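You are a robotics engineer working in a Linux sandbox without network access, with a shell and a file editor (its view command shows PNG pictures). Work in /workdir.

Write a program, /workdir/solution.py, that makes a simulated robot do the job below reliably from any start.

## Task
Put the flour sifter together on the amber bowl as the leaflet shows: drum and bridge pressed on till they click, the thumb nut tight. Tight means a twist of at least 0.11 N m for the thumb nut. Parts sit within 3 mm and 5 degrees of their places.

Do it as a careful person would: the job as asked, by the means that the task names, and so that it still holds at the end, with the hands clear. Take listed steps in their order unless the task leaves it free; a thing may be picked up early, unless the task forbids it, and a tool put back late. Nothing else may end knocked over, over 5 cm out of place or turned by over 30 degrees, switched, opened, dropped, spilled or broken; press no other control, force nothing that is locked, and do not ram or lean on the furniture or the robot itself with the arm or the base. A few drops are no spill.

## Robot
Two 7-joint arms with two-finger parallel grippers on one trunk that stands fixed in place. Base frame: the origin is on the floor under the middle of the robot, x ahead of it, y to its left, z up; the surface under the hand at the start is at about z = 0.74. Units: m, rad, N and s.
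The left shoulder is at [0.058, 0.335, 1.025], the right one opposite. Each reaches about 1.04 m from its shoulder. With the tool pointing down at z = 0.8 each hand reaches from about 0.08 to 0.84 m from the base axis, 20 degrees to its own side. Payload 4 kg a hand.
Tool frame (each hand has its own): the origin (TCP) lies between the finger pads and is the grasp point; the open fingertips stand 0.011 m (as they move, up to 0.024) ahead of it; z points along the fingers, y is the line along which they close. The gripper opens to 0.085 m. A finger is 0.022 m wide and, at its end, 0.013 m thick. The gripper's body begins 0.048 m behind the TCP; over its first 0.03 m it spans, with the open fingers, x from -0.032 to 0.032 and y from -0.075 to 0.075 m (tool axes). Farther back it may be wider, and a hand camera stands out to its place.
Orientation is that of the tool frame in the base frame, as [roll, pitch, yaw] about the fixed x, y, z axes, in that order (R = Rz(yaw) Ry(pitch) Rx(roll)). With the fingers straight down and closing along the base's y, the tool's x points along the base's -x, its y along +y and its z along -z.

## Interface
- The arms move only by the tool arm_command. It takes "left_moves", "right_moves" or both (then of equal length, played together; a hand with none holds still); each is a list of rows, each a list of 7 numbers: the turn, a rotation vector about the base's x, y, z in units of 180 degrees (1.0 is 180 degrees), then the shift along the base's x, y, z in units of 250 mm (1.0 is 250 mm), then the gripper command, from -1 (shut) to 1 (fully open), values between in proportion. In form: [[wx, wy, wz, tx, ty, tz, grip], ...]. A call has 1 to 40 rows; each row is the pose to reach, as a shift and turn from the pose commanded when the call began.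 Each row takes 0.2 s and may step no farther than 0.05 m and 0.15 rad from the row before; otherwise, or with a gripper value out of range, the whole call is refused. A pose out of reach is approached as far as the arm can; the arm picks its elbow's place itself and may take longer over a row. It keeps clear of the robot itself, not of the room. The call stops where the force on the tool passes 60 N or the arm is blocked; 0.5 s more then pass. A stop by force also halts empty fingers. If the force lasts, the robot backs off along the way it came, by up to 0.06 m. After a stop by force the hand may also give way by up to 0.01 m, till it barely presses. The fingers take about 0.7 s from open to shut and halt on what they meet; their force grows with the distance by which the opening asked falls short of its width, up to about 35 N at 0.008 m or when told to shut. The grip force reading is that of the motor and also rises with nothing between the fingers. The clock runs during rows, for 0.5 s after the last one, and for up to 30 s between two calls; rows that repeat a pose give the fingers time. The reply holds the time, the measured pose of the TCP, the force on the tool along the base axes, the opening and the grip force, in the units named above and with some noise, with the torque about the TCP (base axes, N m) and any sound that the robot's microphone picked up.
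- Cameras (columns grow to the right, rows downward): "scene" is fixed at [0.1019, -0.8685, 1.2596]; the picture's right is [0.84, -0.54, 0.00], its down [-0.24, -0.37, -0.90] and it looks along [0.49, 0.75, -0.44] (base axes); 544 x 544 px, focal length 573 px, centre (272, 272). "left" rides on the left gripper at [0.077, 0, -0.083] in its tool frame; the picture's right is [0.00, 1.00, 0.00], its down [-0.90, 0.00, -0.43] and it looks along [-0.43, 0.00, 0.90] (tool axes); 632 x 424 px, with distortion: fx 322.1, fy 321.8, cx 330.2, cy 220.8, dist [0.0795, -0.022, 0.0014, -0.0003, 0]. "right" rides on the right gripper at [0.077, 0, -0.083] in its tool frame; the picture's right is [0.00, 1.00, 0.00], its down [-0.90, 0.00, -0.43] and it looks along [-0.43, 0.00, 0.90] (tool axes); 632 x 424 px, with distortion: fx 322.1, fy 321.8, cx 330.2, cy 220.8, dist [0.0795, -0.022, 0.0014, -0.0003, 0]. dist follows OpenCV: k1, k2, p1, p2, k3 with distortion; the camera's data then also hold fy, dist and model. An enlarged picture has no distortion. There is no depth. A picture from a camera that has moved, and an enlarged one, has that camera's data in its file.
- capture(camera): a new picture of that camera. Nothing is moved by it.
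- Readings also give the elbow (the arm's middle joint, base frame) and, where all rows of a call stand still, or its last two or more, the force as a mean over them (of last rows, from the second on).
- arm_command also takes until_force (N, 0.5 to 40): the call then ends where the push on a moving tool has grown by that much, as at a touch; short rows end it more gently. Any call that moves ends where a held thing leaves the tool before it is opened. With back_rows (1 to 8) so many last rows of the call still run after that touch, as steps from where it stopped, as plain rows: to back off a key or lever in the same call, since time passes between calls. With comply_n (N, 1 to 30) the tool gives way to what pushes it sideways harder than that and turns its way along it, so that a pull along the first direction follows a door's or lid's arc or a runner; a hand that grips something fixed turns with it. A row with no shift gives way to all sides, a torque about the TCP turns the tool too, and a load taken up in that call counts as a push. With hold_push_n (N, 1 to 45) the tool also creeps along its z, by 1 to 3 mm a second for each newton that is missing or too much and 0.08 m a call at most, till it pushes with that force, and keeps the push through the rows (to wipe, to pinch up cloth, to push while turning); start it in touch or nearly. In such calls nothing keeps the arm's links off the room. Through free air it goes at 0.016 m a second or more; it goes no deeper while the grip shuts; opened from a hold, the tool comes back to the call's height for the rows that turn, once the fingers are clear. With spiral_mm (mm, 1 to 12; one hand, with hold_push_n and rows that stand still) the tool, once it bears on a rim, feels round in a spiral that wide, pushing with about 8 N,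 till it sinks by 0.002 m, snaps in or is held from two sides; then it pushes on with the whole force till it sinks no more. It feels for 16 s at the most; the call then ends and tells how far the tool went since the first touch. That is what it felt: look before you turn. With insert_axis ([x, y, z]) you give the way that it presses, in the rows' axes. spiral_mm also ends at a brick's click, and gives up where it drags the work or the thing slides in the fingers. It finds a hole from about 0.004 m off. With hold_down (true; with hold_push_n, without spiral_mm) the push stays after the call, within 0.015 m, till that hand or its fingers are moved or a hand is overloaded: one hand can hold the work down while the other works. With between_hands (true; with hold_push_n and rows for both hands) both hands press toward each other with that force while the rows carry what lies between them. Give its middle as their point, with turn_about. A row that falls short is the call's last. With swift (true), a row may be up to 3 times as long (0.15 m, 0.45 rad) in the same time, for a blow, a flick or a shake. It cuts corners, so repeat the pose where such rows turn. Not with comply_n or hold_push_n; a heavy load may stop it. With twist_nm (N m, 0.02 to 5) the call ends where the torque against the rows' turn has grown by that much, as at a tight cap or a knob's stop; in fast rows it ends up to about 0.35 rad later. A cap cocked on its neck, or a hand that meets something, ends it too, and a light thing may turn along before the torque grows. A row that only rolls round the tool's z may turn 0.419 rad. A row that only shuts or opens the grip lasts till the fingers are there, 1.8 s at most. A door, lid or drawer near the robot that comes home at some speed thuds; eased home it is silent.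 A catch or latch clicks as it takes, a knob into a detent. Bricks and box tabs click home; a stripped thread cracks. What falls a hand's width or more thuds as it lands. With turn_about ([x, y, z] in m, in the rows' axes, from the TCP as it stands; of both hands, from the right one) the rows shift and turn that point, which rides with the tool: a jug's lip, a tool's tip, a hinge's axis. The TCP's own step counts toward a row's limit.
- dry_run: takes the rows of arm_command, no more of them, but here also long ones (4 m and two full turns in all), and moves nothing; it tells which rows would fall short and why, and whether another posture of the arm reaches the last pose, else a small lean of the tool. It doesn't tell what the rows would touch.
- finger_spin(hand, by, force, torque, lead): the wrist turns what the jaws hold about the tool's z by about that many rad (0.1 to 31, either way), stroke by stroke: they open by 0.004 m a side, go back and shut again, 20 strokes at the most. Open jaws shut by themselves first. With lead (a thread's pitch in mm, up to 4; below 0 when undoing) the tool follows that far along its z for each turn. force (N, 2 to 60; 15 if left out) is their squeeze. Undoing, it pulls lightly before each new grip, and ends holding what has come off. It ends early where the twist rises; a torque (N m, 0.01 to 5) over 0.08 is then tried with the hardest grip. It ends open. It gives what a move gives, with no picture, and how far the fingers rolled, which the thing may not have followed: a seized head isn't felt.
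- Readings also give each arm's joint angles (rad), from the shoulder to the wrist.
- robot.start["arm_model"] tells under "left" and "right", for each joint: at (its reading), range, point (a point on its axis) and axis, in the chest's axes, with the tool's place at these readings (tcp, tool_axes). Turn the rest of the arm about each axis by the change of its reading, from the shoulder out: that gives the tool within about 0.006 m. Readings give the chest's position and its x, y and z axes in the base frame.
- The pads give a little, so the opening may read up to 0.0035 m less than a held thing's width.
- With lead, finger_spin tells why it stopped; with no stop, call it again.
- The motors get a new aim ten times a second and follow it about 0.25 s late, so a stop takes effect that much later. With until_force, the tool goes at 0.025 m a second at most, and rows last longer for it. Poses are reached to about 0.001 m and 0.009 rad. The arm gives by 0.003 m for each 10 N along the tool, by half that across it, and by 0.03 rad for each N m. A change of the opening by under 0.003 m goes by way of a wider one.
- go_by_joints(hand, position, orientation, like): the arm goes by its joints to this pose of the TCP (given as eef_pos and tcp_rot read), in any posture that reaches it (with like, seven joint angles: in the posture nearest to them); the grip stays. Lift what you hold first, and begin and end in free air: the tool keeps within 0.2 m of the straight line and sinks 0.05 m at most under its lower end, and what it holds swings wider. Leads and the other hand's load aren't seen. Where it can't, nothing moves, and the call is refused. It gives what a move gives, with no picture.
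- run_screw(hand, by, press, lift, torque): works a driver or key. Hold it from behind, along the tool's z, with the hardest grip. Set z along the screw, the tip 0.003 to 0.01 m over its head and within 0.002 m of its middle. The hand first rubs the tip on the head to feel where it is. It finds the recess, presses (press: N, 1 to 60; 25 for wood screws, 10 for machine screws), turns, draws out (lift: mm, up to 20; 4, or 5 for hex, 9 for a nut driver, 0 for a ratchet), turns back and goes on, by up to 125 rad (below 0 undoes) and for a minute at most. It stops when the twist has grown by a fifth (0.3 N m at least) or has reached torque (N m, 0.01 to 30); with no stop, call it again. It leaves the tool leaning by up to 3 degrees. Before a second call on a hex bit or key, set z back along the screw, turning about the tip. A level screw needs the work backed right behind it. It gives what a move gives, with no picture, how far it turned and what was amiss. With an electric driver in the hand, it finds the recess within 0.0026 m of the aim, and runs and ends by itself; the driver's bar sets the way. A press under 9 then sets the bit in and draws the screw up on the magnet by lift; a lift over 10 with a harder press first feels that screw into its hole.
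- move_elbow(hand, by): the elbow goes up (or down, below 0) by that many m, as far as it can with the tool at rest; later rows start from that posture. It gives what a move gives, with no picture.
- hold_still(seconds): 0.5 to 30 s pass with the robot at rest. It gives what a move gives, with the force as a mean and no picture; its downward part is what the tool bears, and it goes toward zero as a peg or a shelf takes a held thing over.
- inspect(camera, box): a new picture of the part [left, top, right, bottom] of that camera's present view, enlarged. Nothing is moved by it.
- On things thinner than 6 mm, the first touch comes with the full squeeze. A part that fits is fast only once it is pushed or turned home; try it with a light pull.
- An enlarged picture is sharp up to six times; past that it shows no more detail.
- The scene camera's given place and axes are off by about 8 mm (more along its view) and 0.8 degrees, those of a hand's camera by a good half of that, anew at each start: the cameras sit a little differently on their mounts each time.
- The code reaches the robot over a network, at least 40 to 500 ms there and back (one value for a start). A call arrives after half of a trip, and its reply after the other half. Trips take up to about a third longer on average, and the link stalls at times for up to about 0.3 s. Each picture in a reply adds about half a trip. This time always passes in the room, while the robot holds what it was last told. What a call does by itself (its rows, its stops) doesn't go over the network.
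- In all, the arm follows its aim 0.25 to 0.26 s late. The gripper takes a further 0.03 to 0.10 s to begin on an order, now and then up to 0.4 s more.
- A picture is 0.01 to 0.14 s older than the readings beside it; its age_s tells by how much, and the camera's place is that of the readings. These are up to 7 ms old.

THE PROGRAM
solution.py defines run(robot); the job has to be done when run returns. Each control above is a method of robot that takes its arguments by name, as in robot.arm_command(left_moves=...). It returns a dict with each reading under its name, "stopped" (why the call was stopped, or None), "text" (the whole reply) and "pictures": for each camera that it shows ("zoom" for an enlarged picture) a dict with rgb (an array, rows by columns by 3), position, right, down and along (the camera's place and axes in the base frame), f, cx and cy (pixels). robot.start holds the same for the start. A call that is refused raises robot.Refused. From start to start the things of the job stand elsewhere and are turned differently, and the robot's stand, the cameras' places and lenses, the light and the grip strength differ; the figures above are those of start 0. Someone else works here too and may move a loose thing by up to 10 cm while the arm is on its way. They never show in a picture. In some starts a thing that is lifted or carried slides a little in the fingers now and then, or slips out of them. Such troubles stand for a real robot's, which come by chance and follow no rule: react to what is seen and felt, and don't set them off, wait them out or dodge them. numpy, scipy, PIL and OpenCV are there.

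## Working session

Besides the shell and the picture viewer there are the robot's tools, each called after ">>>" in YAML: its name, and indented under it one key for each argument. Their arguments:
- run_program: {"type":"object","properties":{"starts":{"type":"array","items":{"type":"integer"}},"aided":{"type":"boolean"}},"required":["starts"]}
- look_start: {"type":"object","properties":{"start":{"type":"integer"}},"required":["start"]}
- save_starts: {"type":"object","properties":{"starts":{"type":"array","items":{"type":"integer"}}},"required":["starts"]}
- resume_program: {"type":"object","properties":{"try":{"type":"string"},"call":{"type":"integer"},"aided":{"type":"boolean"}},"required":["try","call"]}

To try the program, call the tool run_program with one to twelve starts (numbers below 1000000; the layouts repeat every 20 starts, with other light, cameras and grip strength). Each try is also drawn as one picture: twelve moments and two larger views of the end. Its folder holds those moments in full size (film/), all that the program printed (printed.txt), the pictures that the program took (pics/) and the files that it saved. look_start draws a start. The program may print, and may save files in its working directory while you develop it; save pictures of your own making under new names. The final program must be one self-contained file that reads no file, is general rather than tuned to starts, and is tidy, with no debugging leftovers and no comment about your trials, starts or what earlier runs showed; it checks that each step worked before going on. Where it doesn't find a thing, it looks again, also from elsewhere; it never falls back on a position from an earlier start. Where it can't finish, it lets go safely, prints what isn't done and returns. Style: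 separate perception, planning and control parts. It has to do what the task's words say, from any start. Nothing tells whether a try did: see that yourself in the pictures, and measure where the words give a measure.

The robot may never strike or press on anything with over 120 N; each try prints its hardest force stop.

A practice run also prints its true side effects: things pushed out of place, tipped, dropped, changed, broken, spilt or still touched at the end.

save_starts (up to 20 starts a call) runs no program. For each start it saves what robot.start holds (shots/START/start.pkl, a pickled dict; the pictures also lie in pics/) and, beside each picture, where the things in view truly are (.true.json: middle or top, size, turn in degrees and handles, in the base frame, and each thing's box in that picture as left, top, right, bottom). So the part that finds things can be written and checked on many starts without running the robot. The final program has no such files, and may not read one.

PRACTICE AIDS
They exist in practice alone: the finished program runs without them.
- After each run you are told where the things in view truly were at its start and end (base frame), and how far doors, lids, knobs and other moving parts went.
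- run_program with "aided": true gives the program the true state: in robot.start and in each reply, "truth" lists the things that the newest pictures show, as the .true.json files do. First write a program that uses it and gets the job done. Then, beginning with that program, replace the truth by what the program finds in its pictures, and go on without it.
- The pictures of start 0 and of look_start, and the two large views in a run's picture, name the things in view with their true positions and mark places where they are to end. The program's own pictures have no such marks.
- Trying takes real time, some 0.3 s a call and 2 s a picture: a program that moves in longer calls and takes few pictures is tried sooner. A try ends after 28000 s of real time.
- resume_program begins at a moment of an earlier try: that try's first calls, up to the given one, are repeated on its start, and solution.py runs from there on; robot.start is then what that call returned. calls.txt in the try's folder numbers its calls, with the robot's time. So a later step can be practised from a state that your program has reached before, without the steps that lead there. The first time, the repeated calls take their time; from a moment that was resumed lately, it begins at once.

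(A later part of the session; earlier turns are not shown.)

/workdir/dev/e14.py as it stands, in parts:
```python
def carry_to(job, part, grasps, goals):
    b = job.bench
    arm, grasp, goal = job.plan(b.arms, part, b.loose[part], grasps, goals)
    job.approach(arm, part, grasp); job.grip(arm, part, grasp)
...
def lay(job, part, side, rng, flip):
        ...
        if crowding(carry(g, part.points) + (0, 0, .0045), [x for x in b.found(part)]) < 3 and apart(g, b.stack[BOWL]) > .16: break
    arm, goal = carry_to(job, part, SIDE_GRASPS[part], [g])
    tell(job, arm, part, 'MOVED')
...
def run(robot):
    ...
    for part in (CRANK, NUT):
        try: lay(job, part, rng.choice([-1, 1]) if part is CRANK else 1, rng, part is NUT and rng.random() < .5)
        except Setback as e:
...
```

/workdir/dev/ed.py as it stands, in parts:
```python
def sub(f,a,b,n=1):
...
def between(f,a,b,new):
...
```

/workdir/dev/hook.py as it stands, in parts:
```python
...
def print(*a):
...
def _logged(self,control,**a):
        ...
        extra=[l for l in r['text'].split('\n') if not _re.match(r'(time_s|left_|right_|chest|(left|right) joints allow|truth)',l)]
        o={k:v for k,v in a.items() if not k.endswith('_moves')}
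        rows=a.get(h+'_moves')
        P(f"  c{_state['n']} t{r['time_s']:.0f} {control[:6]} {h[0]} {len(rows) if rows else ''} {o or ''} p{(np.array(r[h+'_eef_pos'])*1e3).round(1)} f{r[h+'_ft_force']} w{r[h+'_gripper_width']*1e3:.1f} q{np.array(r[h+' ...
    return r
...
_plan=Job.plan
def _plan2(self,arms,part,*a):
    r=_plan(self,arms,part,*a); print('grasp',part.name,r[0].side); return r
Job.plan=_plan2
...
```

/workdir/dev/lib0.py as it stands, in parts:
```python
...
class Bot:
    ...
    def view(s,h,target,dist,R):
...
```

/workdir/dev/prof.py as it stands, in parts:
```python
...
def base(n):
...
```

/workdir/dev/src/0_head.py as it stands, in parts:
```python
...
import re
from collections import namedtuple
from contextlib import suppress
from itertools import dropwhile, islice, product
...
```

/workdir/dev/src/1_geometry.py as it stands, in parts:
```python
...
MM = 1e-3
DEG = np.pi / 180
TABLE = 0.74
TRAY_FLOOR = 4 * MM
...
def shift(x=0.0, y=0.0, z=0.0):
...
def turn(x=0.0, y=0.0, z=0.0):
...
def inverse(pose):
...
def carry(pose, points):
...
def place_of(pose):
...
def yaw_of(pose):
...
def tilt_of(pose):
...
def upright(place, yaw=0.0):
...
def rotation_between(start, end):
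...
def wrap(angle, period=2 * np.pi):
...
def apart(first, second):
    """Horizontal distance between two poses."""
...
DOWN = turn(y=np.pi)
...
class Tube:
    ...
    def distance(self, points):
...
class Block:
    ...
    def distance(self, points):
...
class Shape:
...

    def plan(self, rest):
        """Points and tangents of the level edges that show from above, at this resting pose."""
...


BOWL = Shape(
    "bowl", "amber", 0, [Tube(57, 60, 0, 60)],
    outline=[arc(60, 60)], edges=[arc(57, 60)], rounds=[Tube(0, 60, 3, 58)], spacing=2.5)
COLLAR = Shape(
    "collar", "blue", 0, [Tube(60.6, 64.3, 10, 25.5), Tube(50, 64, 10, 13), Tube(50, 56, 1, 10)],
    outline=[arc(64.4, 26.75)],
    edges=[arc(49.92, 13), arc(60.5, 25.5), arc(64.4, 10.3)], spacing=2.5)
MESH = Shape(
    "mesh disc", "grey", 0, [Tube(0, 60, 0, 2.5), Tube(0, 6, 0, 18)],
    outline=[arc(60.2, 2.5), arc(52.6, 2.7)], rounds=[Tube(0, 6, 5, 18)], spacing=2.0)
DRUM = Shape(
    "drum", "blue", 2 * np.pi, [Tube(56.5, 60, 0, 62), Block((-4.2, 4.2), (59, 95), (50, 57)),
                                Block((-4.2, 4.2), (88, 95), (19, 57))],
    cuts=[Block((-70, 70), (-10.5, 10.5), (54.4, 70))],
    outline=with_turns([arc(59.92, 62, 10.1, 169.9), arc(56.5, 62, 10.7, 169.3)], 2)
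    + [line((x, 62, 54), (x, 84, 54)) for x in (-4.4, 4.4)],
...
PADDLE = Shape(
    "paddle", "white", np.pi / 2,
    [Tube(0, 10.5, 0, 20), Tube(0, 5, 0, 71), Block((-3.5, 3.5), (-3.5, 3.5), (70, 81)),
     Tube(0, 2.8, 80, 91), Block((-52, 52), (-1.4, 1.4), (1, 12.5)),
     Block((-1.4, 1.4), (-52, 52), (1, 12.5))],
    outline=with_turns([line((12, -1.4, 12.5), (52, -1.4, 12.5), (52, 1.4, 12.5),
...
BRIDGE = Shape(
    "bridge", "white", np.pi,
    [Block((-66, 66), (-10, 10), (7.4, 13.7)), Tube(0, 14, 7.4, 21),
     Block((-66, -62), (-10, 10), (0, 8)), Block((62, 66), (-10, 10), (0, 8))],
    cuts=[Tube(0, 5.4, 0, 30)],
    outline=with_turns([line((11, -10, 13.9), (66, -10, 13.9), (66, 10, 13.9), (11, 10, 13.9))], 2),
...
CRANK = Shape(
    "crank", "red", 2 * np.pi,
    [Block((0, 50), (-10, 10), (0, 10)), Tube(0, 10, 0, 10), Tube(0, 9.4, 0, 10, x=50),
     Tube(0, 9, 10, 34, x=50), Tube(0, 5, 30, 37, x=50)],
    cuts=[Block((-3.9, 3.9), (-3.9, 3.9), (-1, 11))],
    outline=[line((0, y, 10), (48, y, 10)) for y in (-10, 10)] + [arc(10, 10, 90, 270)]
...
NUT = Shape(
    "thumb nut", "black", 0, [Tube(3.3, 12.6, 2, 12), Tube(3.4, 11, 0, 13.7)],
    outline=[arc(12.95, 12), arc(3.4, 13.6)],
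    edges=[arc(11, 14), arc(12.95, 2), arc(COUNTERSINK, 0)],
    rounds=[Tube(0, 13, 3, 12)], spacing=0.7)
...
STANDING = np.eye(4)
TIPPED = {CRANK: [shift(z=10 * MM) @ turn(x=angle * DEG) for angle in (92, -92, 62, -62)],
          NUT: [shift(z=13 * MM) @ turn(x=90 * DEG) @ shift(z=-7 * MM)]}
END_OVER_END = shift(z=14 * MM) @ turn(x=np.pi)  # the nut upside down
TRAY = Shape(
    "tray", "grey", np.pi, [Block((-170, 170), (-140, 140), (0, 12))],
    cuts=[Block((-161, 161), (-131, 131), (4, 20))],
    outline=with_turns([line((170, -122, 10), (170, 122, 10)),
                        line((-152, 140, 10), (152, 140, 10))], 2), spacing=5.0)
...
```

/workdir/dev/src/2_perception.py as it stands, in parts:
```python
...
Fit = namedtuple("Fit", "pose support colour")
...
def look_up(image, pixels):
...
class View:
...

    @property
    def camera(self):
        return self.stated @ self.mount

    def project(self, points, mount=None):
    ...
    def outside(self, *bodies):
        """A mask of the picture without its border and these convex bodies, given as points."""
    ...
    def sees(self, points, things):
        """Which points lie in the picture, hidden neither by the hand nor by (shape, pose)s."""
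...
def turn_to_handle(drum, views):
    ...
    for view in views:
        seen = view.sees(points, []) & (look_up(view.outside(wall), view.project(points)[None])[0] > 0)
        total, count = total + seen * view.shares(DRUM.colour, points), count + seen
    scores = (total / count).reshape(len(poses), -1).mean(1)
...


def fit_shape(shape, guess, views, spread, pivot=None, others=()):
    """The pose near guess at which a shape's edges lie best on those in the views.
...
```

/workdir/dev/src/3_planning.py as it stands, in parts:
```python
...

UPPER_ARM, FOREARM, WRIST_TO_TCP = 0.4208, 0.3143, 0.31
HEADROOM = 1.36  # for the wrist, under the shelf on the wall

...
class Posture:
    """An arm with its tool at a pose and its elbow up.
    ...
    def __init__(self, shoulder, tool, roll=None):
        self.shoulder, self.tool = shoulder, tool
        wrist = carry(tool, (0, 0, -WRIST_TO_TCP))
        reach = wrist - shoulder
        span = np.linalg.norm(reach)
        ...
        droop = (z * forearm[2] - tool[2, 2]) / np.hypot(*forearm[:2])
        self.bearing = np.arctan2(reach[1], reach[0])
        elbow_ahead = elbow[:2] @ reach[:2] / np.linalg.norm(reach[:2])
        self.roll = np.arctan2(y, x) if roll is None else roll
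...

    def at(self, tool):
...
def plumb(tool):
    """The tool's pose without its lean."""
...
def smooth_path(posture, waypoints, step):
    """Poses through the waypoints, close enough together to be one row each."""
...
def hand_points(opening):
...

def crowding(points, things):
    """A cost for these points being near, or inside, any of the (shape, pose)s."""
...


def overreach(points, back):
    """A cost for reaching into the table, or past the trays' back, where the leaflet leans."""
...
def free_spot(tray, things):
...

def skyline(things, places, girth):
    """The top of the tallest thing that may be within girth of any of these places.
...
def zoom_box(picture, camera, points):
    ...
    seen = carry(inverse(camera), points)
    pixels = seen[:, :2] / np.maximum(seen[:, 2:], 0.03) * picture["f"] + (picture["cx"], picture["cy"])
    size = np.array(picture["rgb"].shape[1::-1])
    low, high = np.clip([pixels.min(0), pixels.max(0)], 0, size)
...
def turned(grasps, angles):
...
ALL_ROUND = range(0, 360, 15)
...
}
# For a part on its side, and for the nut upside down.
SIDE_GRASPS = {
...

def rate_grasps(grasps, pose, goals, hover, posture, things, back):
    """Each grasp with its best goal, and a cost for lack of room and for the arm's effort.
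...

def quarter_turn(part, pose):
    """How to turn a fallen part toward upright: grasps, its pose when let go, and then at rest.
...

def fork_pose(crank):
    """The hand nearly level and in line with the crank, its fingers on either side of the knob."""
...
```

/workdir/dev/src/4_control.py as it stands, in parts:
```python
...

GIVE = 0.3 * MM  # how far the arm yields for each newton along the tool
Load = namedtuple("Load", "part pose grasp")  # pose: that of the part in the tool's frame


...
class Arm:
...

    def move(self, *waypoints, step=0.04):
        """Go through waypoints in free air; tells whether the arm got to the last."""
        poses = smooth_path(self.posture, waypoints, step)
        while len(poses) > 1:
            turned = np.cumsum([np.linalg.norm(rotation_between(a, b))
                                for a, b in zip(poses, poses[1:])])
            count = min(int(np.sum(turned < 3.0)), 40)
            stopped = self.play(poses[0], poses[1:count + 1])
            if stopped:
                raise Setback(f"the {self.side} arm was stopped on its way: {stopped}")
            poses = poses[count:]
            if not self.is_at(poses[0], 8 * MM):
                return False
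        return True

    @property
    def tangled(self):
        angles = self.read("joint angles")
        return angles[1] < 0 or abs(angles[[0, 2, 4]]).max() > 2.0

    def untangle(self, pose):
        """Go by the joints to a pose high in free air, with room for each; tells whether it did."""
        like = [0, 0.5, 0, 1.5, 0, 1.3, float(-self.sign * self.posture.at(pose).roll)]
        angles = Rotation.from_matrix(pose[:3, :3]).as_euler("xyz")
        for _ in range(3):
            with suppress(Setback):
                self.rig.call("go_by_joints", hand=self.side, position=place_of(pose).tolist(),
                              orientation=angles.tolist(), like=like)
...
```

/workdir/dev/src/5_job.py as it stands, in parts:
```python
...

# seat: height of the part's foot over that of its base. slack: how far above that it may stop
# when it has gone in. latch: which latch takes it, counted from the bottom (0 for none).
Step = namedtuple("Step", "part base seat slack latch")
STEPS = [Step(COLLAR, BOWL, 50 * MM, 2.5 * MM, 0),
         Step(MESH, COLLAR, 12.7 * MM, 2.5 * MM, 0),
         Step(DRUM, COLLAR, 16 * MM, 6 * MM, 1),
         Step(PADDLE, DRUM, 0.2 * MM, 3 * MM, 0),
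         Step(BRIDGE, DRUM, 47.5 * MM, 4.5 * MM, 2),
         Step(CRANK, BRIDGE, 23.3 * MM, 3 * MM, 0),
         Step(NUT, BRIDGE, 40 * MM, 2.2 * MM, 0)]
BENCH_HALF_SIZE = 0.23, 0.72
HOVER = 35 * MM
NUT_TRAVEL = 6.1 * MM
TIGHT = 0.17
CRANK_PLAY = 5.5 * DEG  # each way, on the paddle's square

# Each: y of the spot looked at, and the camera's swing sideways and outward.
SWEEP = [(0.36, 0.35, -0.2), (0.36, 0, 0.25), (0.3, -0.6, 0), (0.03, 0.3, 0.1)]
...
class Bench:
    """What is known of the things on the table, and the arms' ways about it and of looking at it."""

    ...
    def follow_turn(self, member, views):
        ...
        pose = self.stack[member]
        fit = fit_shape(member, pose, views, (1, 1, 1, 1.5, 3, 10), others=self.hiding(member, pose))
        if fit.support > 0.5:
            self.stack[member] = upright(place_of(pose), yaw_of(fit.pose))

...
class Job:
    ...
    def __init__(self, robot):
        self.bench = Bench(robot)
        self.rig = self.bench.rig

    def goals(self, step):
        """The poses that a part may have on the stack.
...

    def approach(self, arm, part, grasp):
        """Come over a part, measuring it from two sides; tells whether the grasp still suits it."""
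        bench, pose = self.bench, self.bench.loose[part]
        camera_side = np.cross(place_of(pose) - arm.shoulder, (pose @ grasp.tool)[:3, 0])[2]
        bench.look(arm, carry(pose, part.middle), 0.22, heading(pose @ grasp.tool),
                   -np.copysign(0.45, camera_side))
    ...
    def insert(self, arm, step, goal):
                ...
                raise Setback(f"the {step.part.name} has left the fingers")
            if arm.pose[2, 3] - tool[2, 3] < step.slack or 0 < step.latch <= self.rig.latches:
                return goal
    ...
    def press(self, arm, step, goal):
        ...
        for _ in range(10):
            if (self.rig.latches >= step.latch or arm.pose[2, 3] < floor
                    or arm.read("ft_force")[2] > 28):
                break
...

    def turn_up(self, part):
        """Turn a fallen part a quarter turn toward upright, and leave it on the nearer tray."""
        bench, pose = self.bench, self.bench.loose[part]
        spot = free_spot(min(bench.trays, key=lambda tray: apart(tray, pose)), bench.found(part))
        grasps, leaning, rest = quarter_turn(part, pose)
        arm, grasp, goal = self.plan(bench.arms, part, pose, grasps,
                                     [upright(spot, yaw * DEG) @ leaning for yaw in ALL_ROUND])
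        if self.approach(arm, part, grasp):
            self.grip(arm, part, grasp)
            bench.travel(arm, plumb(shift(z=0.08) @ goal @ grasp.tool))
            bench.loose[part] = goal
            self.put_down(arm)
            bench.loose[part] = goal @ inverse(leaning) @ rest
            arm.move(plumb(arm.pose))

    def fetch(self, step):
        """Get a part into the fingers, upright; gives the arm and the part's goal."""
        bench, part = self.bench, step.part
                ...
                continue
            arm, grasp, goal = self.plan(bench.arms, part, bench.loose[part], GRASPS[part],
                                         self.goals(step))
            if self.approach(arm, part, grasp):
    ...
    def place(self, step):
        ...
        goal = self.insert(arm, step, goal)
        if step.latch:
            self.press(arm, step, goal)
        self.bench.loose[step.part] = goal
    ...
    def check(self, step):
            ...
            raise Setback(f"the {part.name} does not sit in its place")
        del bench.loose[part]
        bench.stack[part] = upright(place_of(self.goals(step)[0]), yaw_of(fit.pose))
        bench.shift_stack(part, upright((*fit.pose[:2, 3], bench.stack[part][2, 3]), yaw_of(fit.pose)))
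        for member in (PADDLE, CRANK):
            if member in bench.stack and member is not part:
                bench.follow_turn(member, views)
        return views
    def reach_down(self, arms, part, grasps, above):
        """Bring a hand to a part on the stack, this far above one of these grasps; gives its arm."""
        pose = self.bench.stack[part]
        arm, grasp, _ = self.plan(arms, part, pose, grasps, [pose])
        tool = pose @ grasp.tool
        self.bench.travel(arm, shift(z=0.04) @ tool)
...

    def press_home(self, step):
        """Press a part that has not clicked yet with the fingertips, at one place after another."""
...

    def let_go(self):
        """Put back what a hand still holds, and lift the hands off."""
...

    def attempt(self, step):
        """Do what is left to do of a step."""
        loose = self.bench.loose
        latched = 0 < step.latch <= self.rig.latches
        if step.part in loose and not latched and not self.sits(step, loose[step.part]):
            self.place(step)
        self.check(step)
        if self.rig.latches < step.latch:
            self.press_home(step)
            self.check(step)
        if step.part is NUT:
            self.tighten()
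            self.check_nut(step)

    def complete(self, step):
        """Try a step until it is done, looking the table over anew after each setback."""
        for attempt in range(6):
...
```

```bash
cd /workdir/dev; cat > t_513.py <<'E'
from tl import *
d='/workdir/runs/035_start'+sys.argv[1]
V,L=load(d)
import re
lines=open(d+'/out.txt').read().split('\n'); i=[k for k,l in enumerate(lines) if 'crank is not to be seen' in l][0]
j=[k for k,l in enumerate(lines) if k>i and l.startswith('>> survey')][0]; sv=eval(lines[j][9:])
n=[int(re.search(r'fit#(\d+)',l)[1]) for l in lines[i:j] if 'fit#' in l and 'crank' in l]
pose=max((Fit(*L[k]['fit']) for k in n),key=merit).pose
things=[(s,upright(np.array(sv[s.name[:5]])*MM)) for s in (BOWL,COLLAR,DRUM,PADDLE,BRIDGE,NUT,TRAY)]
tray=things[-1][1]; spot=free_spot(tray,things)
G,leaning,rest=quarter_turn(CRANK,pose); goals=[upright(spot,y*DEG)@leaning for y in ALL_ROUND]
print(place_of(pose),spot,pose[:3,2])
for side in (1,-1):
    P=Posture(np.array([.058,.335*side,1.025]),upright((.37,.56*side,1),np.pi)@DOWN)
    for g,(c,_,goal) in zip(G,rate_grasps(G,pose,goals,.1,P,things,tray[0,3]+.17)):
        if c>500: continue
        h=hand_points(g.opening); t=pose@g.tool; e=goal@g.tool
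        print(side,round(c,1),'pen',round(g.penalty,1),'strain',round(P.at(t).strain,1),round(P.at(shift(z=.1)@e).strain,1),'roll',round(P.at(t).roll,1),'crowd',round(crowding(carry(t,h),things),1),round(crowding(carry(e,h),things),1),'over',round(overreach(carry(t,h),tray[0,3]+.17),1),round(overreach(carry(e,h),tray[0,3]+.17),1),t[:3,2],e[:3,0])
E
python3 t_513.py 513; python3 t_513.py 511
```

```text
[ 0.42 -0.25  0.75] [ 0.46 -0.25  0.74] [-0.99 -0.12 -0.01]
1 14.6 pen 9.2 strain 3.3 0.5 roll 1.4 crowd 1.1 0.0 over 0.0 0.0 [ 0.27  0.03 -0.96] [ 0.15  0.55 -0.82]
1 15.9 pen 9.2 strain 3.3 0 roll -1.7 crowd 1.1 1.3 over 0.0 0.0 [ 0.27  0.03 -0.96] [-0.29 -0.5   0.82]
-1 24.4 pen 9.2 strain 13.7 0 roll -3.1 crowd 1.1 0.0 over 0.0 0.0 [ 0.27  0.03 -0.96] [ 0.15  0.55 -0.82]
-1 23.9 pen 9.2 strain 11.5 0.4 roll 0.0 crowd 1.1 0.0 over 0.0 0.0 [ 0.27  0.03 -0.96] [ 0.15 -0.55  0.82]
[ 0.41 -0.19  0.75] [ 0.49 -0.35  0.74] [ 1.   -0.01 -0.04]
1 58.6 pen 9.2 strain 0.2 0 roll -2.5 crowd 47.3 0.4 over 0.0 0.0 [-0.3  -0.02 -0.95] [ 0.15  0.55 -0.82]
1 60.3 pen 9.2 strain 0 2.8 roll 0.7 crowd 48.2 0.0 over 0.0 0.0 [-0.3  -0.02 -0.95] [ 0.57 -0.    0.82]
-1 59.1 pen 9.2 strain 1.2 0.5 roll 2.8 crowd 47.3 0.0 over 0.0 0.0 [-0.3  -0.02 -0.95] [-0.29  0.5  -0.82]
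-1 58.1 pen 9.2 strain 0 0.3 roll -0.3 crowd 48.2 0.0 over 0.0 0.0 [-0.3  -0.02 -0.95] [-0.29 -0.5   0.82]
```

```bash
cd /workdir/dev; rm -rf src_035; cp -r src src_035; cat > p1.py <<'E'
from ed import *
H,G,Pe,Pl,C,J=['src/'+f for f in ('0_head.py','1_geometry.py','2_perception.py','3_planning.py','4_control.py','5_job.py')]
sub(H,'from collections import namedtuple\nfrom contextlib import suppress','from collections import Counter, namedtuple\nfrom contextlib import contextmanager, suppress')
# planning
sub(Pl,'''        wrist = carry(tool, (0, 0, -WRIST_TO_TCP))
        reach''','''        wrist = carry(tool, WRIST)
        reach''')
sub(Pl,'UPPER_ARM, FOREARM, WRIST_TO_TCP = 0.4208, 0.3143, 0.31\n','UPPER_ARM, FOREARM = 0.4208, 0.3143\nWRIST = 0, 0, -0.31  # in the tool\'s frame\n')
sub(Pl,'''        self.bearing = np.arctan2(reach[1], reach[0])
''','''        self.elbow, self.bearing = shoulder + elbow, np.arctan2(reach[1], reach[0])
''')
between(Pl,'def crowding(','def skyline','''def closeness(gap):
    """A cost for the hand having no more than this gap to something."""
    return 0.25 * max(8 - gap / MM, 0) + 6 * max(2.5 - gap / MM, 0)


def crowding(points, things):
    """A cost for these points being near, or inside, any of the (shape, pose)s."""
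    cost = 0.0
    for shape, pose in things:
        local = carry(inverse(pose), points[points[:, 2] < pose[2, 3] + shape.height + 0.02])
        if len(local):
            cost += closeness(shape.distance(local).min())
    return cost


def overreach(points, back):
    """A cost for being near the table, or past the trays' back, where the leaflet leans."""
    heights = points[:, 2] - TABLE
    beyond = points[:, 0] - back - np.tan(30 * DEG) * heights
    return 0.1 * max(beyond.max() / MM + 5, 0) + closeness(heights.min())


def free_spot(tray, things):
    """The place about a tray's middle that is farthest from any of the (shape, pose)s."""
    spots = [shift(x, y, TRAY_FLOOR) @ tray for x, y in product((-0.01, 0.06), (-0.05, 0.05))]
    return place_of(max(spots, key=lambda spot: min(
        apart(spot, pose) - shape.radius for shape, pose in things if shape is not TRAY)))


''')
between(Pl,'# For a part on its side','def rate_grasps','''# For a part on its side and for the nut upside down: to turn it, and to carry it as it lies.
SIDE_TURNS = {
    CRANK: [grasp for yaw in (-90, 90)
            for grasp in pinch(50, 13, yaw, 18, leans=(-75, 75), past=4)],
    NUT: turned(pinch(0, 0, 90, 26, gap=7, leans=(-75, 75), past=6), (0, 180))}
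SIDE_LIFTS = {
    CRANK: [grasp for yaw in (-90, 90) for grasp in pinch(
        50, 16, yaw, 18, penalty=6, leans=(-105, -90, -75, 75, 90, 105), past=4)],
    NUT: turned(pinch(0, -4, 90, 26, gap=6, penalty=6, leans=(-105, -90, 90, 105), past=6),
                (0, 180))}
UPSIDE_DOWN_TURNS, UPSIDE_DOWN_LIFTS = (
    [grasp._replace(tool=END_OVER_END @ grasp.tool) for grasp in grasps] for grasps in (
        turned(pinch(0, 3, 90, 26, gap=6, leans=(-22, 22), past=-3), (0, 180)),
        turned(pinch(0, 2.5, 0, 26, gap=6, penalty=10), ALL_ROUND)))
# Fingertips on top of a part, on alternate sides, to press it home.
PRESSES = {DRUM: turned(pinch(58.2, 62, 0, 0, gap=0), (60, 240, 90, 270, 120, 300)),
           BRIDGE: turned(pinch(0, 21, 0, 14, gap=0), range(0, 360, 30))
           + turned(pinch(42, 13.7, -90, 0, gap=0, penalty=3)
                    + pinch(42, 13.7, 90, 0, gap=0, penalty=3), (0, 180))}
NUT_HOLDS = turned(pinch(0, 3.5, 0, 26, gap=6), ALL_ROUND)


''')
between(Pl,'def quarter_turn','def fork_pose','''def righting_moves(part, pose):
    """A fallen part's next moves: a quarter turn toward upright, or a lift to a freer place.

    Each has its grasps, the part's pose when let go and its pose at rest, over the spot that it
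    is taken to. It is let go while it still leans a little, to keep the hand clear of the table.
    """
    lying = shift(*-pose[:2, 3], -carry(pose, part.points)[:, 2].min()) @ pose
    if tilt_of(pose) > 135 * DEG:
        rest = TIPPED[part][0]
        return [(UPSIDE_DOWN_TURNS, shift(z=MM) @ turn(x=12 * DEG) @ rest, rest),
                (UPSIDE_DOWN_LIFTS, lying, lying)]
    leaning = shift(z=4 * MM) @ turn(x=np.copysign(20 * DEG, pose[2, 1]))
    return [(SIDE_TURNS[part], leaning, STANDING), (SIDE_LIFTS[part], lying, lying)]


''')
# control
sub(C,'''GIVE = 0.3 * MM  # how far the arm yields for each newton along the tool
''','''GIVE = 0.3 * MM  # how far the arm yields for each newton along the tool
LOW_WRIST, LOW_ELBOW = 1.03, 1.17  # below these, the forearm may come near the stack
''')
between(C,'    def move(self','    @property\n    def tangled','''    def move(self, *waypoints, step=0.04):
        """Go through waypoints in free air; tells whether the arm got to the last.

        Where the wrist is low it goes by short stretches, to keep the elbow from sagging.
        """
        poses = smooth_path(self.posture, waypoints, step)
        while len(poses) > 1:
            turns = [np.linalg.norm(rotation_between(a, b)) for a, b in zip(poses, poses[1:])]
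            low = [carry(pose, WRIST)[2] < LOW_WRIST for pose in poses[1:]]
            count = min(int(np.sum(np.cumsum(turns * np.where(low, 9, 1)) < 3.0)), 40)
            stopped = self.play(poses[0], poses[1:count + 1])
            if stopped:
                raise Setback(f"the {self.side} arm was stopped on its way: {stopped}")
            poses = poses[count:]
            if not self.is_at(poses[0], 8 * MM):
                return False
            self.lift_elbow()
        return True

    def lift_elbow(self):
        height = self.read("elbow")[2]
        sag = self.posture.elbow[2] - height
        if height < LOW_ELBOW and sag > 0.04:
            with suppress(Setback):
                self.rig.call("move_elbow", hand=self.side, by=float(sag - 0.02))

''')
# job
between(J,'# seat: height','BENCH_HALF_SIZE','''# seat: height of the part's foot over that of its base. slack: how far above that it may stop
# when it has gone in. latches: how many of them have taken when the step is done.
Step = namedtuple("Step", "part base seat slack latches")
STEPS = [Step(COLLAR, BOWL, 50 * MM, 2.5 * MM, 0),
         Step(MESH, COLLAR, 12.7 * MM, 2.5 * MM, 0),
         Step(DRUM, COLLAR, 16 * MM, 6 * MM, 1),
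         Step(PADDLE, DRUM, 0.2 * MM, 3 * MM, 1),
         Step(BRIDGE, DRUM, 47.5 * MM, 4.5 * MM, 2),
         Step(CRANK, BRIDGE, 23.3 * MM, 3 * MM, 2),
         Step(NUT, BRIDGE, 40 * MM, 2.2 * MM, 2)]
Option = namedtuple("Option", "cost arm grasp goal")
''')
sub(J,'''CRANK_PLAY = 5.5 * DEG  # each way, on the paddle's square
''','''CRANK_PLAY = 5.5 * DEG  # each way, on the paddle's square
KNOB_PLAY = 2 * DEG  # each way, between the fingers
''')
sub(J,'''        self.rig = self.bench.rig
''','''        self.rig = self.bench.rig
        self.uses = Counter()
''')
between(J,'    def plan(self','    def approach','''    def clicked(self, step):
        """Whether this step's part is one that latches, and has been heard to."""
        return step.part in PRESSES and self.rig.latches >= step.latches

    def plan(self, arms, part, pose, grasps, goals):
        """The option that suits a part best; a grasp that has been tried counts for less."""
        bench, options = self.bench, []
        hover = min(self.top() + HOVER - goals[0][2, 3], 0.1)
        for arm in arms:
            remote = 5 * np.linalg.norm(arm.shoulder - place_of(pose))
            options += [Option(cost + remote + 8 * self.uses[arm, id(grasp)], arm, grasp, goal)
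                        for cost, grasp, goal in rate_grasps(
                            grasps, pose, goals, hover, arm.posture, bench.found(part), bench.back)]
        options.sort(key=lambda option: option.cost)
        for k, (cost, arm, grasp, goal) in enumerate(options[:12]):
            if cost < options[0].cost + 20:
                bench.park(bench.other(arm))
                if arm.reaches(pose @ grasp.tool, shift(z=hover) @ goal @ grasp.tool):
                    return options[k]
        return options[0]._replace(cost=options[0].cost + 20)

''')
sub(J,'''        bench, pose = self.bench, self.bench.loose[part]
        camera_side''','''        bench, pose = self.bench, self.bench.loose[part]
        self.uses[arm, id(grasp)] += 1
        camera_side''')
sub(J,'''            if arm.pose[2, 3] - tool[2, 3] < step.slack or 0 < step.latch <= self.rig.latches:''','''            if arm.pose[2, 3] - tool[2, 3] < step.slack or self.clicked(step):''')
sub(J,'''            if (self.rig.latches >= step.latch or arm.pose[2, 3] < floor
                    or arm.read("ft_force")[2] > 28):''','''            if self.clicked(step) or arm.pose[2, 3] < floor or arm.read("ft_force")[2] > 28:''')
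between(J,'    def turn_up','    def fetch','''    def turn_up(self, part):
        """Take a fallen part one move nearer to standing, and leave it on the nearer tray."""
        bench, pose, moves = self.bench, self.bench.loose[part], []
        spot = free_spot(min(bench.trays, key=lambda tray: apart(tray, pose)), bench.found(part))
        for grasps, leaning, rest in righting_moves(part, pose):
            goals = [upright(spot, yaw * DEG) @ leaning for yaw in ALL_ROUND]
            moves.append((self.plan(bench.arms, part, pose, grasps, goals), inverse(leaning) @ rest))
        (_, arm, grasp, goal), settling = min(moves, key=lambda move: move[0].cost)
        if self.approach(arm, part, grasp):
            self.grip(arm, part, grasp)
            bench.travel(arm, plumb(shift(z=0.08) @ goal @ grasp.tool))
            bench.loose[part] = goal
            self.put_down(arm)
            bench.loose[part] = goal @ settling
            arm.move(plumb(arm.pose))

''')
sub(J,'''            arm, grasp, goal = self.plan(bench.arms, part, bench.loose[part], GRASPS[part],
                                         self.goals(step))''','''            _, arm, grasp, goal = self.plan(bench.arms, part, bench.loose[part], GRASPS[part],
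                                            self.goals(step))''')
sub(J,'        if step.latch:\n','        if step.part in PRESSES:\n')
sub(J,'''        bench.shift_stack(part, upright((*fit.pose[:2, 3], bench.stack[part][2, 3]), yaw_of(fit.pose)))
''','''        bench.shift_stack(part, shift(z=bench.stack[part][2, 3] - fit.pose[2, 3])
                          @ upright(place_of(fit.pose), yaw_of(fit.pose)))
''')
sub(J,'''        arm, grasp, _ = self.plan(arms, part, pose, grasps, [pose])
''','''        _, arm, grasp, _ = self.plan(arms, part, pose, grasps, [pose])
''')
between(J,'    def press_home','    def let_go','''    def press_home(self, latches):
        """Press with the fingertips, at one place after another, until so many latches hold."""
        part = BRIDGE if BRIDGE in self.bench.stack else DRUM
        for side in (0, 1, 0):
            arm = self.reach_down(self.bench.arms, part, PRESSES[part][side::2], 9 * MM)
            arm.lower(24 * MM, 34, 0.8 * MM)
            arm.rise(0.04)
            if self.rig.latches >= latches:
                return
        raise Setback(f"the {part.name} does not click")

    def helper(self):
        """The arm that the crank points to."""
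        return max(self.bench.arms, key=lambda arm: arm.sign * self.bench.stack[CRANK][1, 0])

    @contextmanager
    def knob_held(self, helper, opening):
        """Have the crank's knob between a hand's fingers for a while."""
        fork = fork_pose(self.bench.stack[CRANK])
        helper.open(0.04)
        self.bench.parked.discard(helper)
        try:
            if (not helper.move(shift(z=0.08) @ fork @ shift(z=-0.1), fork @ shift(z=-0.04))
                    or helper.slide(place_of(fork) - place_of(helper.pose), 3 * MM, until_force=4)):
                raise Setback("the crank's knob cannot be held")
            helper.open(opening)
            yield
        finally:
            helper.open(0.04)
            helper.move(helper.pose @ shift(z=-0.08))
        self.bench.park(helper)

    def tighten(self):
        """Screw the nut tight while the other hand keeps the crank from turning."""
        bench, helper = self.bench, self.helper()
        arm = self.reach_down([bench.other(helper)], NUT, NUT_HOLDS, 0)
        with self.knob_held(helper, 0.024):
            if not arm.screw(TIGHT):
                raise Setback("the thumb nut does not get tight")
            bench.shift_stack(NUT, shift(*arm.pose[:2, 3], bench.stack[NUT][2, 3]))
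            bench.stack[PADDLE] = bench.stack[PADDLE] @ turn(z=-CRANK_PLAY)
            arm.rise(0.05)

    def check_nut(self, step):
        """See that the nut has gone all the way down to the crank, and how the bridge is turned."""
        bench, stack = self.bench, self.bench.stack
        stack[NUT] = shift(z=-NUT_TRAVEL) @ self.goals(step)[0]
        views = self.check(step)
        bridge, nut = (fit_shape(part, pose, views, (2, 2, 2, 2, 2, 3),
                                 others=bench.hiding(part, pose)).pose for part, pose in
                       ((BRIDGE, stack[BRIDGE]), (NUT, shift(z=-NUT_TRAVEL) @ stack[NUT])))
        if abs(nut[2, 3] - bridge[2, 3] - step.seat + NUT_TRAVEL) > 2.5 * MM:
            raise Setback("the thumb nut is not down on the crank")
        spin = turn(z=yaw_of(bridge) - yaw_of(stack[BRIDGE]))
        stack[BRIDGE], stack[DRUM] = stack[BRIDGE] @ spin, stack[DRUM] @ spin

    def align_crank(self, step):
        """Set the crank opposite the handle, in the middle of its play on the paddle.

        Tightening leaves it at one end of that play. Swung to and fro, it takes the paddle along.
        """
        stack, swing, trim = self.bench.stack, CRANK_PLAY + KNOB_PLAY, 0.0
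        for attempt in range(4):
            self.check_nut(step)
            crank, helper = yaw_of(stack[CRANK]), self.helper()
            miss = wrap(yaw_of(stack[BRIDGE]) + np.pi / 2 - crank, np.pi)
            if max(abs(miss), abs(wrap(yaw_of(stack[PADDLE]) - crank, np.pi / 2))) < 3 * DEG:
                return
            trim += 0.6 * miss * bool(attempt)
            self.bench.park(self.bench.other(helper))
            with self.knob_held(helper, 0.02):
                stack[CRANK] = stack[CRANK] @ turn(z=miss)
                stack[PADDLE] = upright(place_of(stack[PADDLE]), crank + miss)
                for angle in (-swing, swing, -KNOB_PLAY):
                    helper.move(fork_pose(stack[CRANK] @ turn(z=angle + trim)), step=3 * MM)
        raise Setback("the crank does not stay opposite the handle")

''')
between(J,'    def attempt(','    def complete','''    def attempt(self, step):
        """Do what is left to do of a step."""
        loose = self.bench.loose
        if step.part in loose and not self.clicked(step) and not self.sits(step, loose[step.part]):
            self.place(step)
        self.check(step)
        if self.rig.latches < step.latches:
            self.press_home(step.latches)
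            self.check(step)
        if step.part is NUT:
            self.tighten()
            self.align_crank(step)
        if self.rig.latches < step.latches:
            raise Setback("a latch has come open")

''')
sub('hook.py',"r=_plan(self,arms,part,*a); print('grasp',part.name,r[0].side); return r","r=_plan(self,arms,part,*a); print('grasp',part.name,round(r.cost,1),r.arm.side); return r")
sub('hook.py',"q{np.array(r[h+'_joint angles']).round(1)}\"","q{np.array(r[h+'_joint angles']).round(1)} e{r[h+'_elbow'][2]:.2f}\"")
sub('hook.py',"o={k:v for k,v in a.items() if not k.endswith('_moves')}","o={k:np.round(v,2).tolist() if k in ('position','orientation','like','by') else v for k,v in a.items() if not k.endswith('_moves')}")
sub('e14.py','arm, grasp, goal = job.plan','_, arm, grasp, goal = job.plan')
sub('e14.py','SIDE_GRASPS','SIDE_TURNS')
E
python3 p1.py && cd .. && dev/build.sh dev; awk 'length>100{print FILENAME":"FNR}' dev/src/*.py
```

```text
1852 solution.py
dev/src/2_perception.py:202
dev/src/3_planning.py:173
dev/src/5_job.py:32
dev/src/5_job.py:71
dev/src/5_job.py:361
dev/src/5_job.py:418
```

```bash
cd /workdir/dev; cat > p2.py <<'E'
from ed import *
H,G,Pe,Pl,C,J=['src/'+f for f in ('0_head.py','1_geometry.py','2_perception.py','3_planning.py','4_control.py','5_job.py')]
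between(J,'        del bench.loose[part]\n','        for member in (PADDLE','''        del bench.loose[part]
        x, y, seat = place_of(self.goals(step)[0])
        height = np.clip(fit.pose[2, 3], seat - NUT_TRAVEL * (part is NUT), seat)
        bench.stack[part] = upright((x, y, height), yaw_of(fit.pose))
        bench.shift_stack(part, upright((*fit.pose[:2, 3], height), yaw_of(fit.pose)))
''')
between(J,'        bridge, nut = (fit','            raise Setback("the thumb nut is not down','''        bridge = fit_shape(BRIDGE, stack[BRIDGE], views, (2, 2, 2, 2, 2, 3),
                           others=bench.hiding(BRIDGE, stack[BRIDGE])).pose
        if stack[NUT][2, 3] - bridge[2, 3] > step.seat - NUT_TRAVEL + 2.5 * MM:
''')
sub(Pe,'''        seen = view.sees(points, []) & (look_up(view.outside(wall), view.project(points)[None])[0] > 0)
''','''        beside = look_up(view.outside(wall), view.project(points)[None])[0] > 0
        seen = view.sees(points, []) & beside
''')
sub(Pl,'''    pixels = seen[:, :2] / np.maximum(seen[:, 2:], 0.03) * picture["f"] + (picture["cx"], picture["cy"])
''','''    flat = seen[:, :2] / np.maximum(seen[:, 2:], 0.03)
    pixels = flat * picture["f"] + (picture["cx"], picture["cy"])
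''')
sub(J,'''    """What is known of the things on the table, and the arms' ways about it and of looking at it."""''','''    """What is known of the things on the table, and how the arms go about it and look at it."""''')
sub(J,'''        fit = fit_shape(member, pose, views, (1, 1, 1, 1.5, 3, 10), others=self.hiding(member, pose))
''','''        fit = fit_shape(member, pose, views, (1, 1, 1, 1.5, 3, 10),
                        others=self.hiding(member, pose))
''')
sub(J,'''            moves.append((self.plan(bench.arms, part, pose, grasps, goals), inverse(leaning) @ rest))
''','''            option = self.plan(bench.arms, part, pose, grasps, goals)
            moves.append((option, inverse(leaning) @ rest))
''')
sub(J,'''        """Bring a hand to a part on the stack, this far above one of these grasps; gives its arm."""''','''        """Bring a hand to a part on the stack, this far above one of the grasps; gives its arm."""''')
sub('e14.py','rng.random() < .5','rng.random() < .6')
E
python3 p2.py && cd .. && dev/build.sh e14; awk 'length>100{print FILENAME":"FNR}' dev/src/*.py
```

```text
1910 solution.py
```

>>> run_program:
  starts: [511,512,513,514,515,516]
  aided: true

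```text
start 511: the program ran to its end; ended at 1197 s after 609 calls; force stops 0; side effects: none; picture: runs/036_start511/film.png
truly, at the start (base frame, m): amber bowl middle [0.576, -0.087, 0.77], turned 143.0 degrees; sifter collar middle [0.439, 0.273, 0.757], turned 74.0 degrees; mesh disc middle [0.636, 0.182, 0.754], turned 95.0 degrees; sifter paddle middle [0.642, -0.337, 0.79], turned -89.0 degrees; sifter crank middle [0.621, -0.524, 0.762], turned 178.0 degrees; sifter drum middle [0.48, -0.415, 0.775], turned 8.0 degrees; sifter bridge middle [0.627, 0.344, 0.755], turned -17.0 degrees; thumb nut middle [0.625, -0.439, 0.751], turned -86.0 degrees; mesh tray middle [0.544, 0.24, 0.746], turned -91.0 degrees; drum tray middle [0.542, -0.395, 0.746], turned -92.0 degrees; sifter leaflet middle [0.836, -0.065, 0.873], turned -90.0 degrees
truly, at the end (base frame, m): amber bowl middle [0.576, -0.087, 0.77], turned 143.0 degrees; sifter collar middle [0.575, -0.086, 0.803], turned 75.0 degrees; mesh disc middle [0.576, -0.087, 0.813], turned 96.0 degrees; sifter paddle middle [0.576, -0.086, 0.853], turned -87.0 degrees; sifter crank middle [0.575, -0.059, 0.894], turned 93.0 degrees; sifter drum middle [0.576, -0.105, 0.837], turned -179.0 degrees; sifter bridge middle [0.575, -0.086, 0.865], turned 1.0 degrees; thumb nut middle [0.576, -0.085, 0.895], turned -118.0 degrees; drum tray middle [0.542, -0.395, 0.746], turned -92.0 degrees; mesh tray middle [0.544, 0.24, 0.746], turned -91.0 degrees
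Setback-info LAID crank [0.555, -0.366, 0.754] tilt 92 yaw 2.0 call 248
Setback-info MOVED crank [0.397, -0.192, 0.75] tilt 92 yaw -111.0 call 275
Setback-info LAID thumb nut [0.588, -0.45, 0.757] tilt 90 yaw 2.0 call 301
Setback in lay the thumb nut is not where it was
Setback: the crank is not to be seen.
Setback: the thumb nut is not where it was.

start 512: the program ran to its end; ended at 1220 s after 579 calls; force stops 0; side effects: none; picture: runs/036_start512/film.png
truly, at the start (base frame, m): amber bowl middle [0.365, -0.001, 0.77], turned 96.0 degrees; sifter collar middle [0.56, 0.028, 0.753], turned -91.0 degrees; mesh disc middle [0.399, 0.192, 0.754], turned 57.0 degrees; sifter paddle middle [0.35, -0.142, 0.786], turned -99.0 degrees; sifter crank middle [0.522, -0.105, 0.758], turned 104.0 degrees; sifter drum middle [0.347, -0.319, 0.775], turned 104.0 degrees; sifter bridge middle [0.6, 0.242, 0.756], turned -175.0 degrees; thumb nut middle [0.602, -0.552, 0.747], turned 180.0 degrees; mesh tray middle [0.46, 0.265, 0.746], turned -90.0 degrees; drum tray middle [0.46, -0.345, 0.746], turned -90.0 degrees; sifter leaflet middle [0.742, -0.04, 0.873], turned -90.0 degrees
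truly, at the end (base frame, m): amber bowl middle [0.364, -0.002, 0.77], turned 95.0 degrees; sifter collar middle [0.364, -0.001, 0.803], turned -90.0 degrees; mesh disc middle [0.364, -0.001, 0.813], turned 57.0 degrees; sifter paddle middle [0.364, -0.001, 0.853], turned -89.0 degrees; sifter crank middle [0.364, 0.026, 0.894], turned 91.0 degrees; sifter drum middle [0.364, -0.02, 0.837], turned -180.0 degrees; sifter bridge middle [0.364, -0.001, 0.865], turned -179.0 degrees; thumb nut middle [0.364, 0.0, 0.895], turned 78.0 degrees; drum tray middle [0.46, -0.345, 0.746], turned -90.0 degrees; mesh tray middle [0.46, 0.265, 0.746], turned -90.0 degrees
Setback: the collar is not where it was.
Setback in lay the left arm finds no way
Setback-info LAID thumb nut [0.448, -0.397, 0.757] tilt 90 yaw 0.0 call 300
Setback-info MOVED thumb nut [0.361, -0.244, 0.757] tilt 90 yaw -143.0 call 326
Setback: the crank is not to be seen.

start 513: the program ran to its end; ended at 1233 s after 550 calls; force stops 0; side effects: none; picture: runs/036_start513/film.png
truly, at the start (base frame, m): amber bowl middle [0.589, 0.014, 0.77], turned 98.0 degrees; sifter collar middle [0.413, 0.244, 0.757], turned -89.0 degrees; mesh disc middle [0.585, 0.229, 0.754], turned -15.0 degrees; sifter paddle middle [0.59, -0.365, 0.79], turned 29.0 degrees; sifter crank middle [0.4, -0.103, 0.758], turned -139.0 degrees; sifter drum middle [0.433, -0.242, 0.775], turned 174.0 degrees; sifter bridge middle [0.519, 0.494, 0.751], turned -13.0 degrees; thumb nut middle [0.632, -0.501, 0.747], turned 158.0 degrees; drum tray middle [0.51, -0.295, 0.746], turned -90.0 degrees; mesh tray middle [0.491, 0.285, 0.746], turned -89.0 degrees; sifter leaflet middle [0.792, 0.01, 0.873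], turned -90.0 degrees
truly, at the end (base frame, m): amber bowl middle [0.587, 0.014, 0.77], turned 97.0 degrees; sifter collar middle [0.586, 0.015, 0.803], turned -92.0 degrees; mesh disc middle [0.586, 0.014, 0.813], turned -18.0 degrees; sifter paddle middle [0.586, 0.015, 0.853], turned -3.0 degrees; sifter crank middle [0.587, 0.042, 0.894], turned 89.0 degrees; sifter drum middle [0.585, -0.004, 0.837], turned 178.0 degrees; sifter bridge middle [0.586, 0.015, 0.865], turned -2.0 degrees; thumb nut middle [0.586, 0.016, 0.895], turned -178.0 degrees; drum tray middle [0.51, -0.295, 0.746], turned -90.0 degrees; mesh tray middle [0.491, 0.285, 0.746], turned -89.0 degrees
Setback-info LAID crank [0.53, -0.258, 0.754] tilt 92 yaw 17.0 call 254
Setback-info MOVED crank [0.583, -0.306, 0.754] tilt 92 yaw -66.0 call 281
Setback-info LAID thumb nut [0.5, -0.348, 0.757] tilt 90 yaw 180.0 call 301
Setback-info MOVED thumb nut [0.364, -0.306, 0.757] tilt 90 yaw 120.0 call 327
Setback: the crank is not to be seen.

start 514: the program ran to its end; ended at 1463 s after 607 calls; force stops 0; side effects: none; picture: runs/036_start514/film.png
truly, at the start (base frame, m): amber bowl middle [0.454, 0.078, 0.77], turned -15.0 degrees; sifter collar middle [0.409, 0.368, 0.757], turned -6.0 degrees; mesh disc middle [0.598, 0.353, 0.754], turned -173.0 degrees; sifter paddle middle [0.579, -0.101, 0.79], turned 19.0 degrees; sifter crank middle [0.539, -0.274, 0.762], turned -25.0 degrees; sifter drum middle [0.418, -0.151, 0.775], turned 179.0 degrees; sifter bridge middle [0.525, 0.232, 0.751], turned 8.0 degrees; thumb nut middle [0.548, -0.369, 0.747], turned -151.0 degrees; mesh tray middle [0.497, 0.416, 0.746], turned -91.0 degrees; drum tray middle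 [0.496, -0.179, 0.746], turned -91.0 degrees; sifter leaflet middle [0.794, 0.117, 0.873], turned -91.0 degrees
truly, at the end (base frame, m): amber bowl middle [0.454, 0.078, 0.77], turned -15.0 degrees; sifter collar middle [0.455, 0.079, 0.803], turned -5.0 degrees; mesh disc middle [0.456, 0.078, 0.813], turned -169.0 degrees; sifter paddle middle [0.456, 0.078, 0.853], turned 1.0 degrees; sifter crank middle [0.456, 0.052, 0.895], turned -88.0 degrees; sifter drum middle [0.455, 0.098, 0.837], turned 2.0 degrees; sifter bridge middle [0.455, 0.079, 0.865], turned 2.0 degrees; thumb nut middle [0.455, 0.078, 0.895], turned -164.0 degrees; mesh tray middle [0.497, 0.416, 0.746], turned -91.0 degrees
Setback-info LAID crank [0.542, -0.159, 0.754] tilt 92 yaw -153.0 call 257
Setback-info MOVED crank [0.525, -0.093, 0.754] tilt 92 yaw 53.0 call 284
Setback-info LAID thumb nut [0.486, -0.232, 0.757] tilt 90 yaw -165.0 call 305
Setback-info FLIPPED thumb nut [0.484, -0.227, 0.751] tilt 180 yaw 168.0 call 330
Setback: the crank is not to be seen.

start 515: the program ran to its end; ended at 1277 s after 540 calls; force stops 0; side effects: none; picture: runs/036_start515/film.png
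truly, at the start (base frame, m): amber bowl middle [0.515, 0.142, 0.77], turned 62.0 degrees; sifter collar middle [0.331, 0.347, 0.757], turned 122.0 degrees; mesh disc middle [0.532, 0.314, 0.754], turned 84.0 degrees; sifter paddle middle [0.551, -0.254, 0.79], turned -163.0 degrees; sifter crank middle [0.436, -0.409, 0.758], turned 5.0 degrees; sifter drum middle [0.373, -0.197, 0.775], turned -179.0 degrees; sifter bridge middle [0.485, 0.512, 0.756], turned -27.0 degrees; thumb nut middle [0.533, 0.023, 0.747], turned 19.0 degrees; mesh tray middle [0.442, 0.39, 0.746], turned -90.0 degrees; drum tray middle [0.451, -0.221, 0.746], turned -89.0 degrees; sifter leaflet middle [0.742, 0.06, 0.873], turned -90.0 degrees
truly, at the end (base frame, m): amber bowl middle [0.515, 0.142, 0.77], turned 62.0 degrees; sifter collar middle [0.516, 0.142, 0.803], turned 122.0 degrees; mesh disc middle [0.517, 0.142, 0.813], turned 85.0 degrees; sifter paddle middle [0.516, 0.142, 0.853], turned -180.0 degrees; sifter crank middle [0.516, 0.115, 0.894], turned -90.0 degrees; sifter drum middle [0.516, 0.161, 0.837], turned 0.0 degrees; sifter bridge middle [0.516, 0.142, 0.865], turned 0.0 degrees; thumb nut middle [0.516, 0.141, 0.895], turned 35.0 degrees; mesh tray middle [0.442, 0.39, 0.746], turned -90.0 degrees; drum tray middle [0.451, -0.221, 0.746], turned -89.0 degrees
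Setback-info LAID crank [0.465, -0.251, 0.754] tilt 92 yaw 0.0 call 260
Setback-info MOVED crank [0.404, -0.266, 0.754] tilt 92 yaw -1.0 call 287
Setback-info LAID thumb nut [0.51, -0.169, 0.757] tilt 90 yaw -30.0 call 308
Setback-info MOVED thumb nut [0.53, -0.3, 0.757] tilt 90 yaw -58.0 call 336
Setback: the crank is not to be seen.

start 516: the program ran to its end; ended at 1256 s after 596 calls; force stops 0; side effects: none; picture: runs/036_start516/film.png
truly, at the start (base frame, m): amber bowl middle [0.637, 0.034, 0.77], turned 37.0 degrees; sifter collar middle [0.505, 0.29, 0.757], turned -59.0 degrees; mesh disc middle [0.697, 0.335, 0.754], turned -179.0 degrees; sifter paddle middle [0.723, -0.283, 0.79], turned -73.0 degrees; sifter crank middle [0.652, -0.386, 0.762], turned -23.0 degrees; sifter drum middle [0.529, -0.252, 0.775], turned -89.0 degrees; sifter bridge middle [0.585, 0.487, 0.755], turned -131.0 degrees; thumb nut middle [0.69, -0.175, 0.751], turned -110.0 degrees; mesh tray middle [0.61, 0.315, 0.746], turned -90.0 degrees; drum tray middle [0.607, -0.296, 0.746], turned -90.0 degrees
truly, at the end (base frame, m): amber bowl middle [0.638, 0.034, 0.77], turned 36.0 degrees; sifter collar middle [0.639, 0.035, 0.803], turned -59.0 degrees; mesh disc middle [0.639, 0.035, 0.813], turned -177.0 degrees; sifter paddle middle [0.639, 0.034, 0.853], turned 0.0 degrees; sifter crank middle [0.639, 0.008, 0.894], turned -88.0 degrees; sifter drum middle [0.638, 0.054, 0.837], turned 1.0 degrees; sifter bridge middle [0.639, 0.035, 0.865], turned -179.0 degrees; thumb nut middle [0.638, 0.034, 0.895], turned 122.0 degrees; mesh tray middle [0.61, 0.315, 0.746], turned -90.0 degrees; drum tray middle [0.607, -0.296, 0.746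], turned -90.0 degrees
Setback: the paddle is not where it was.
Setback-info LAID crank [0.625, -0.327, 0.754] tilt 92 yaw -2.0 call 293
Setback-info MOVED crank [0.666, -0.3, 0.754] tilt 92 yaw -47.0 call 321
Setback-info LAID thumb nut [0.665, -0.347, 0.757] tilt 90 yaw -15.0 call 344
Setback-info FLIPPED thumb nut [0.654, -0.364, 0.757] tilt 90 yaw -164.0 call 367
Setback: the crank is not to be seen.
```

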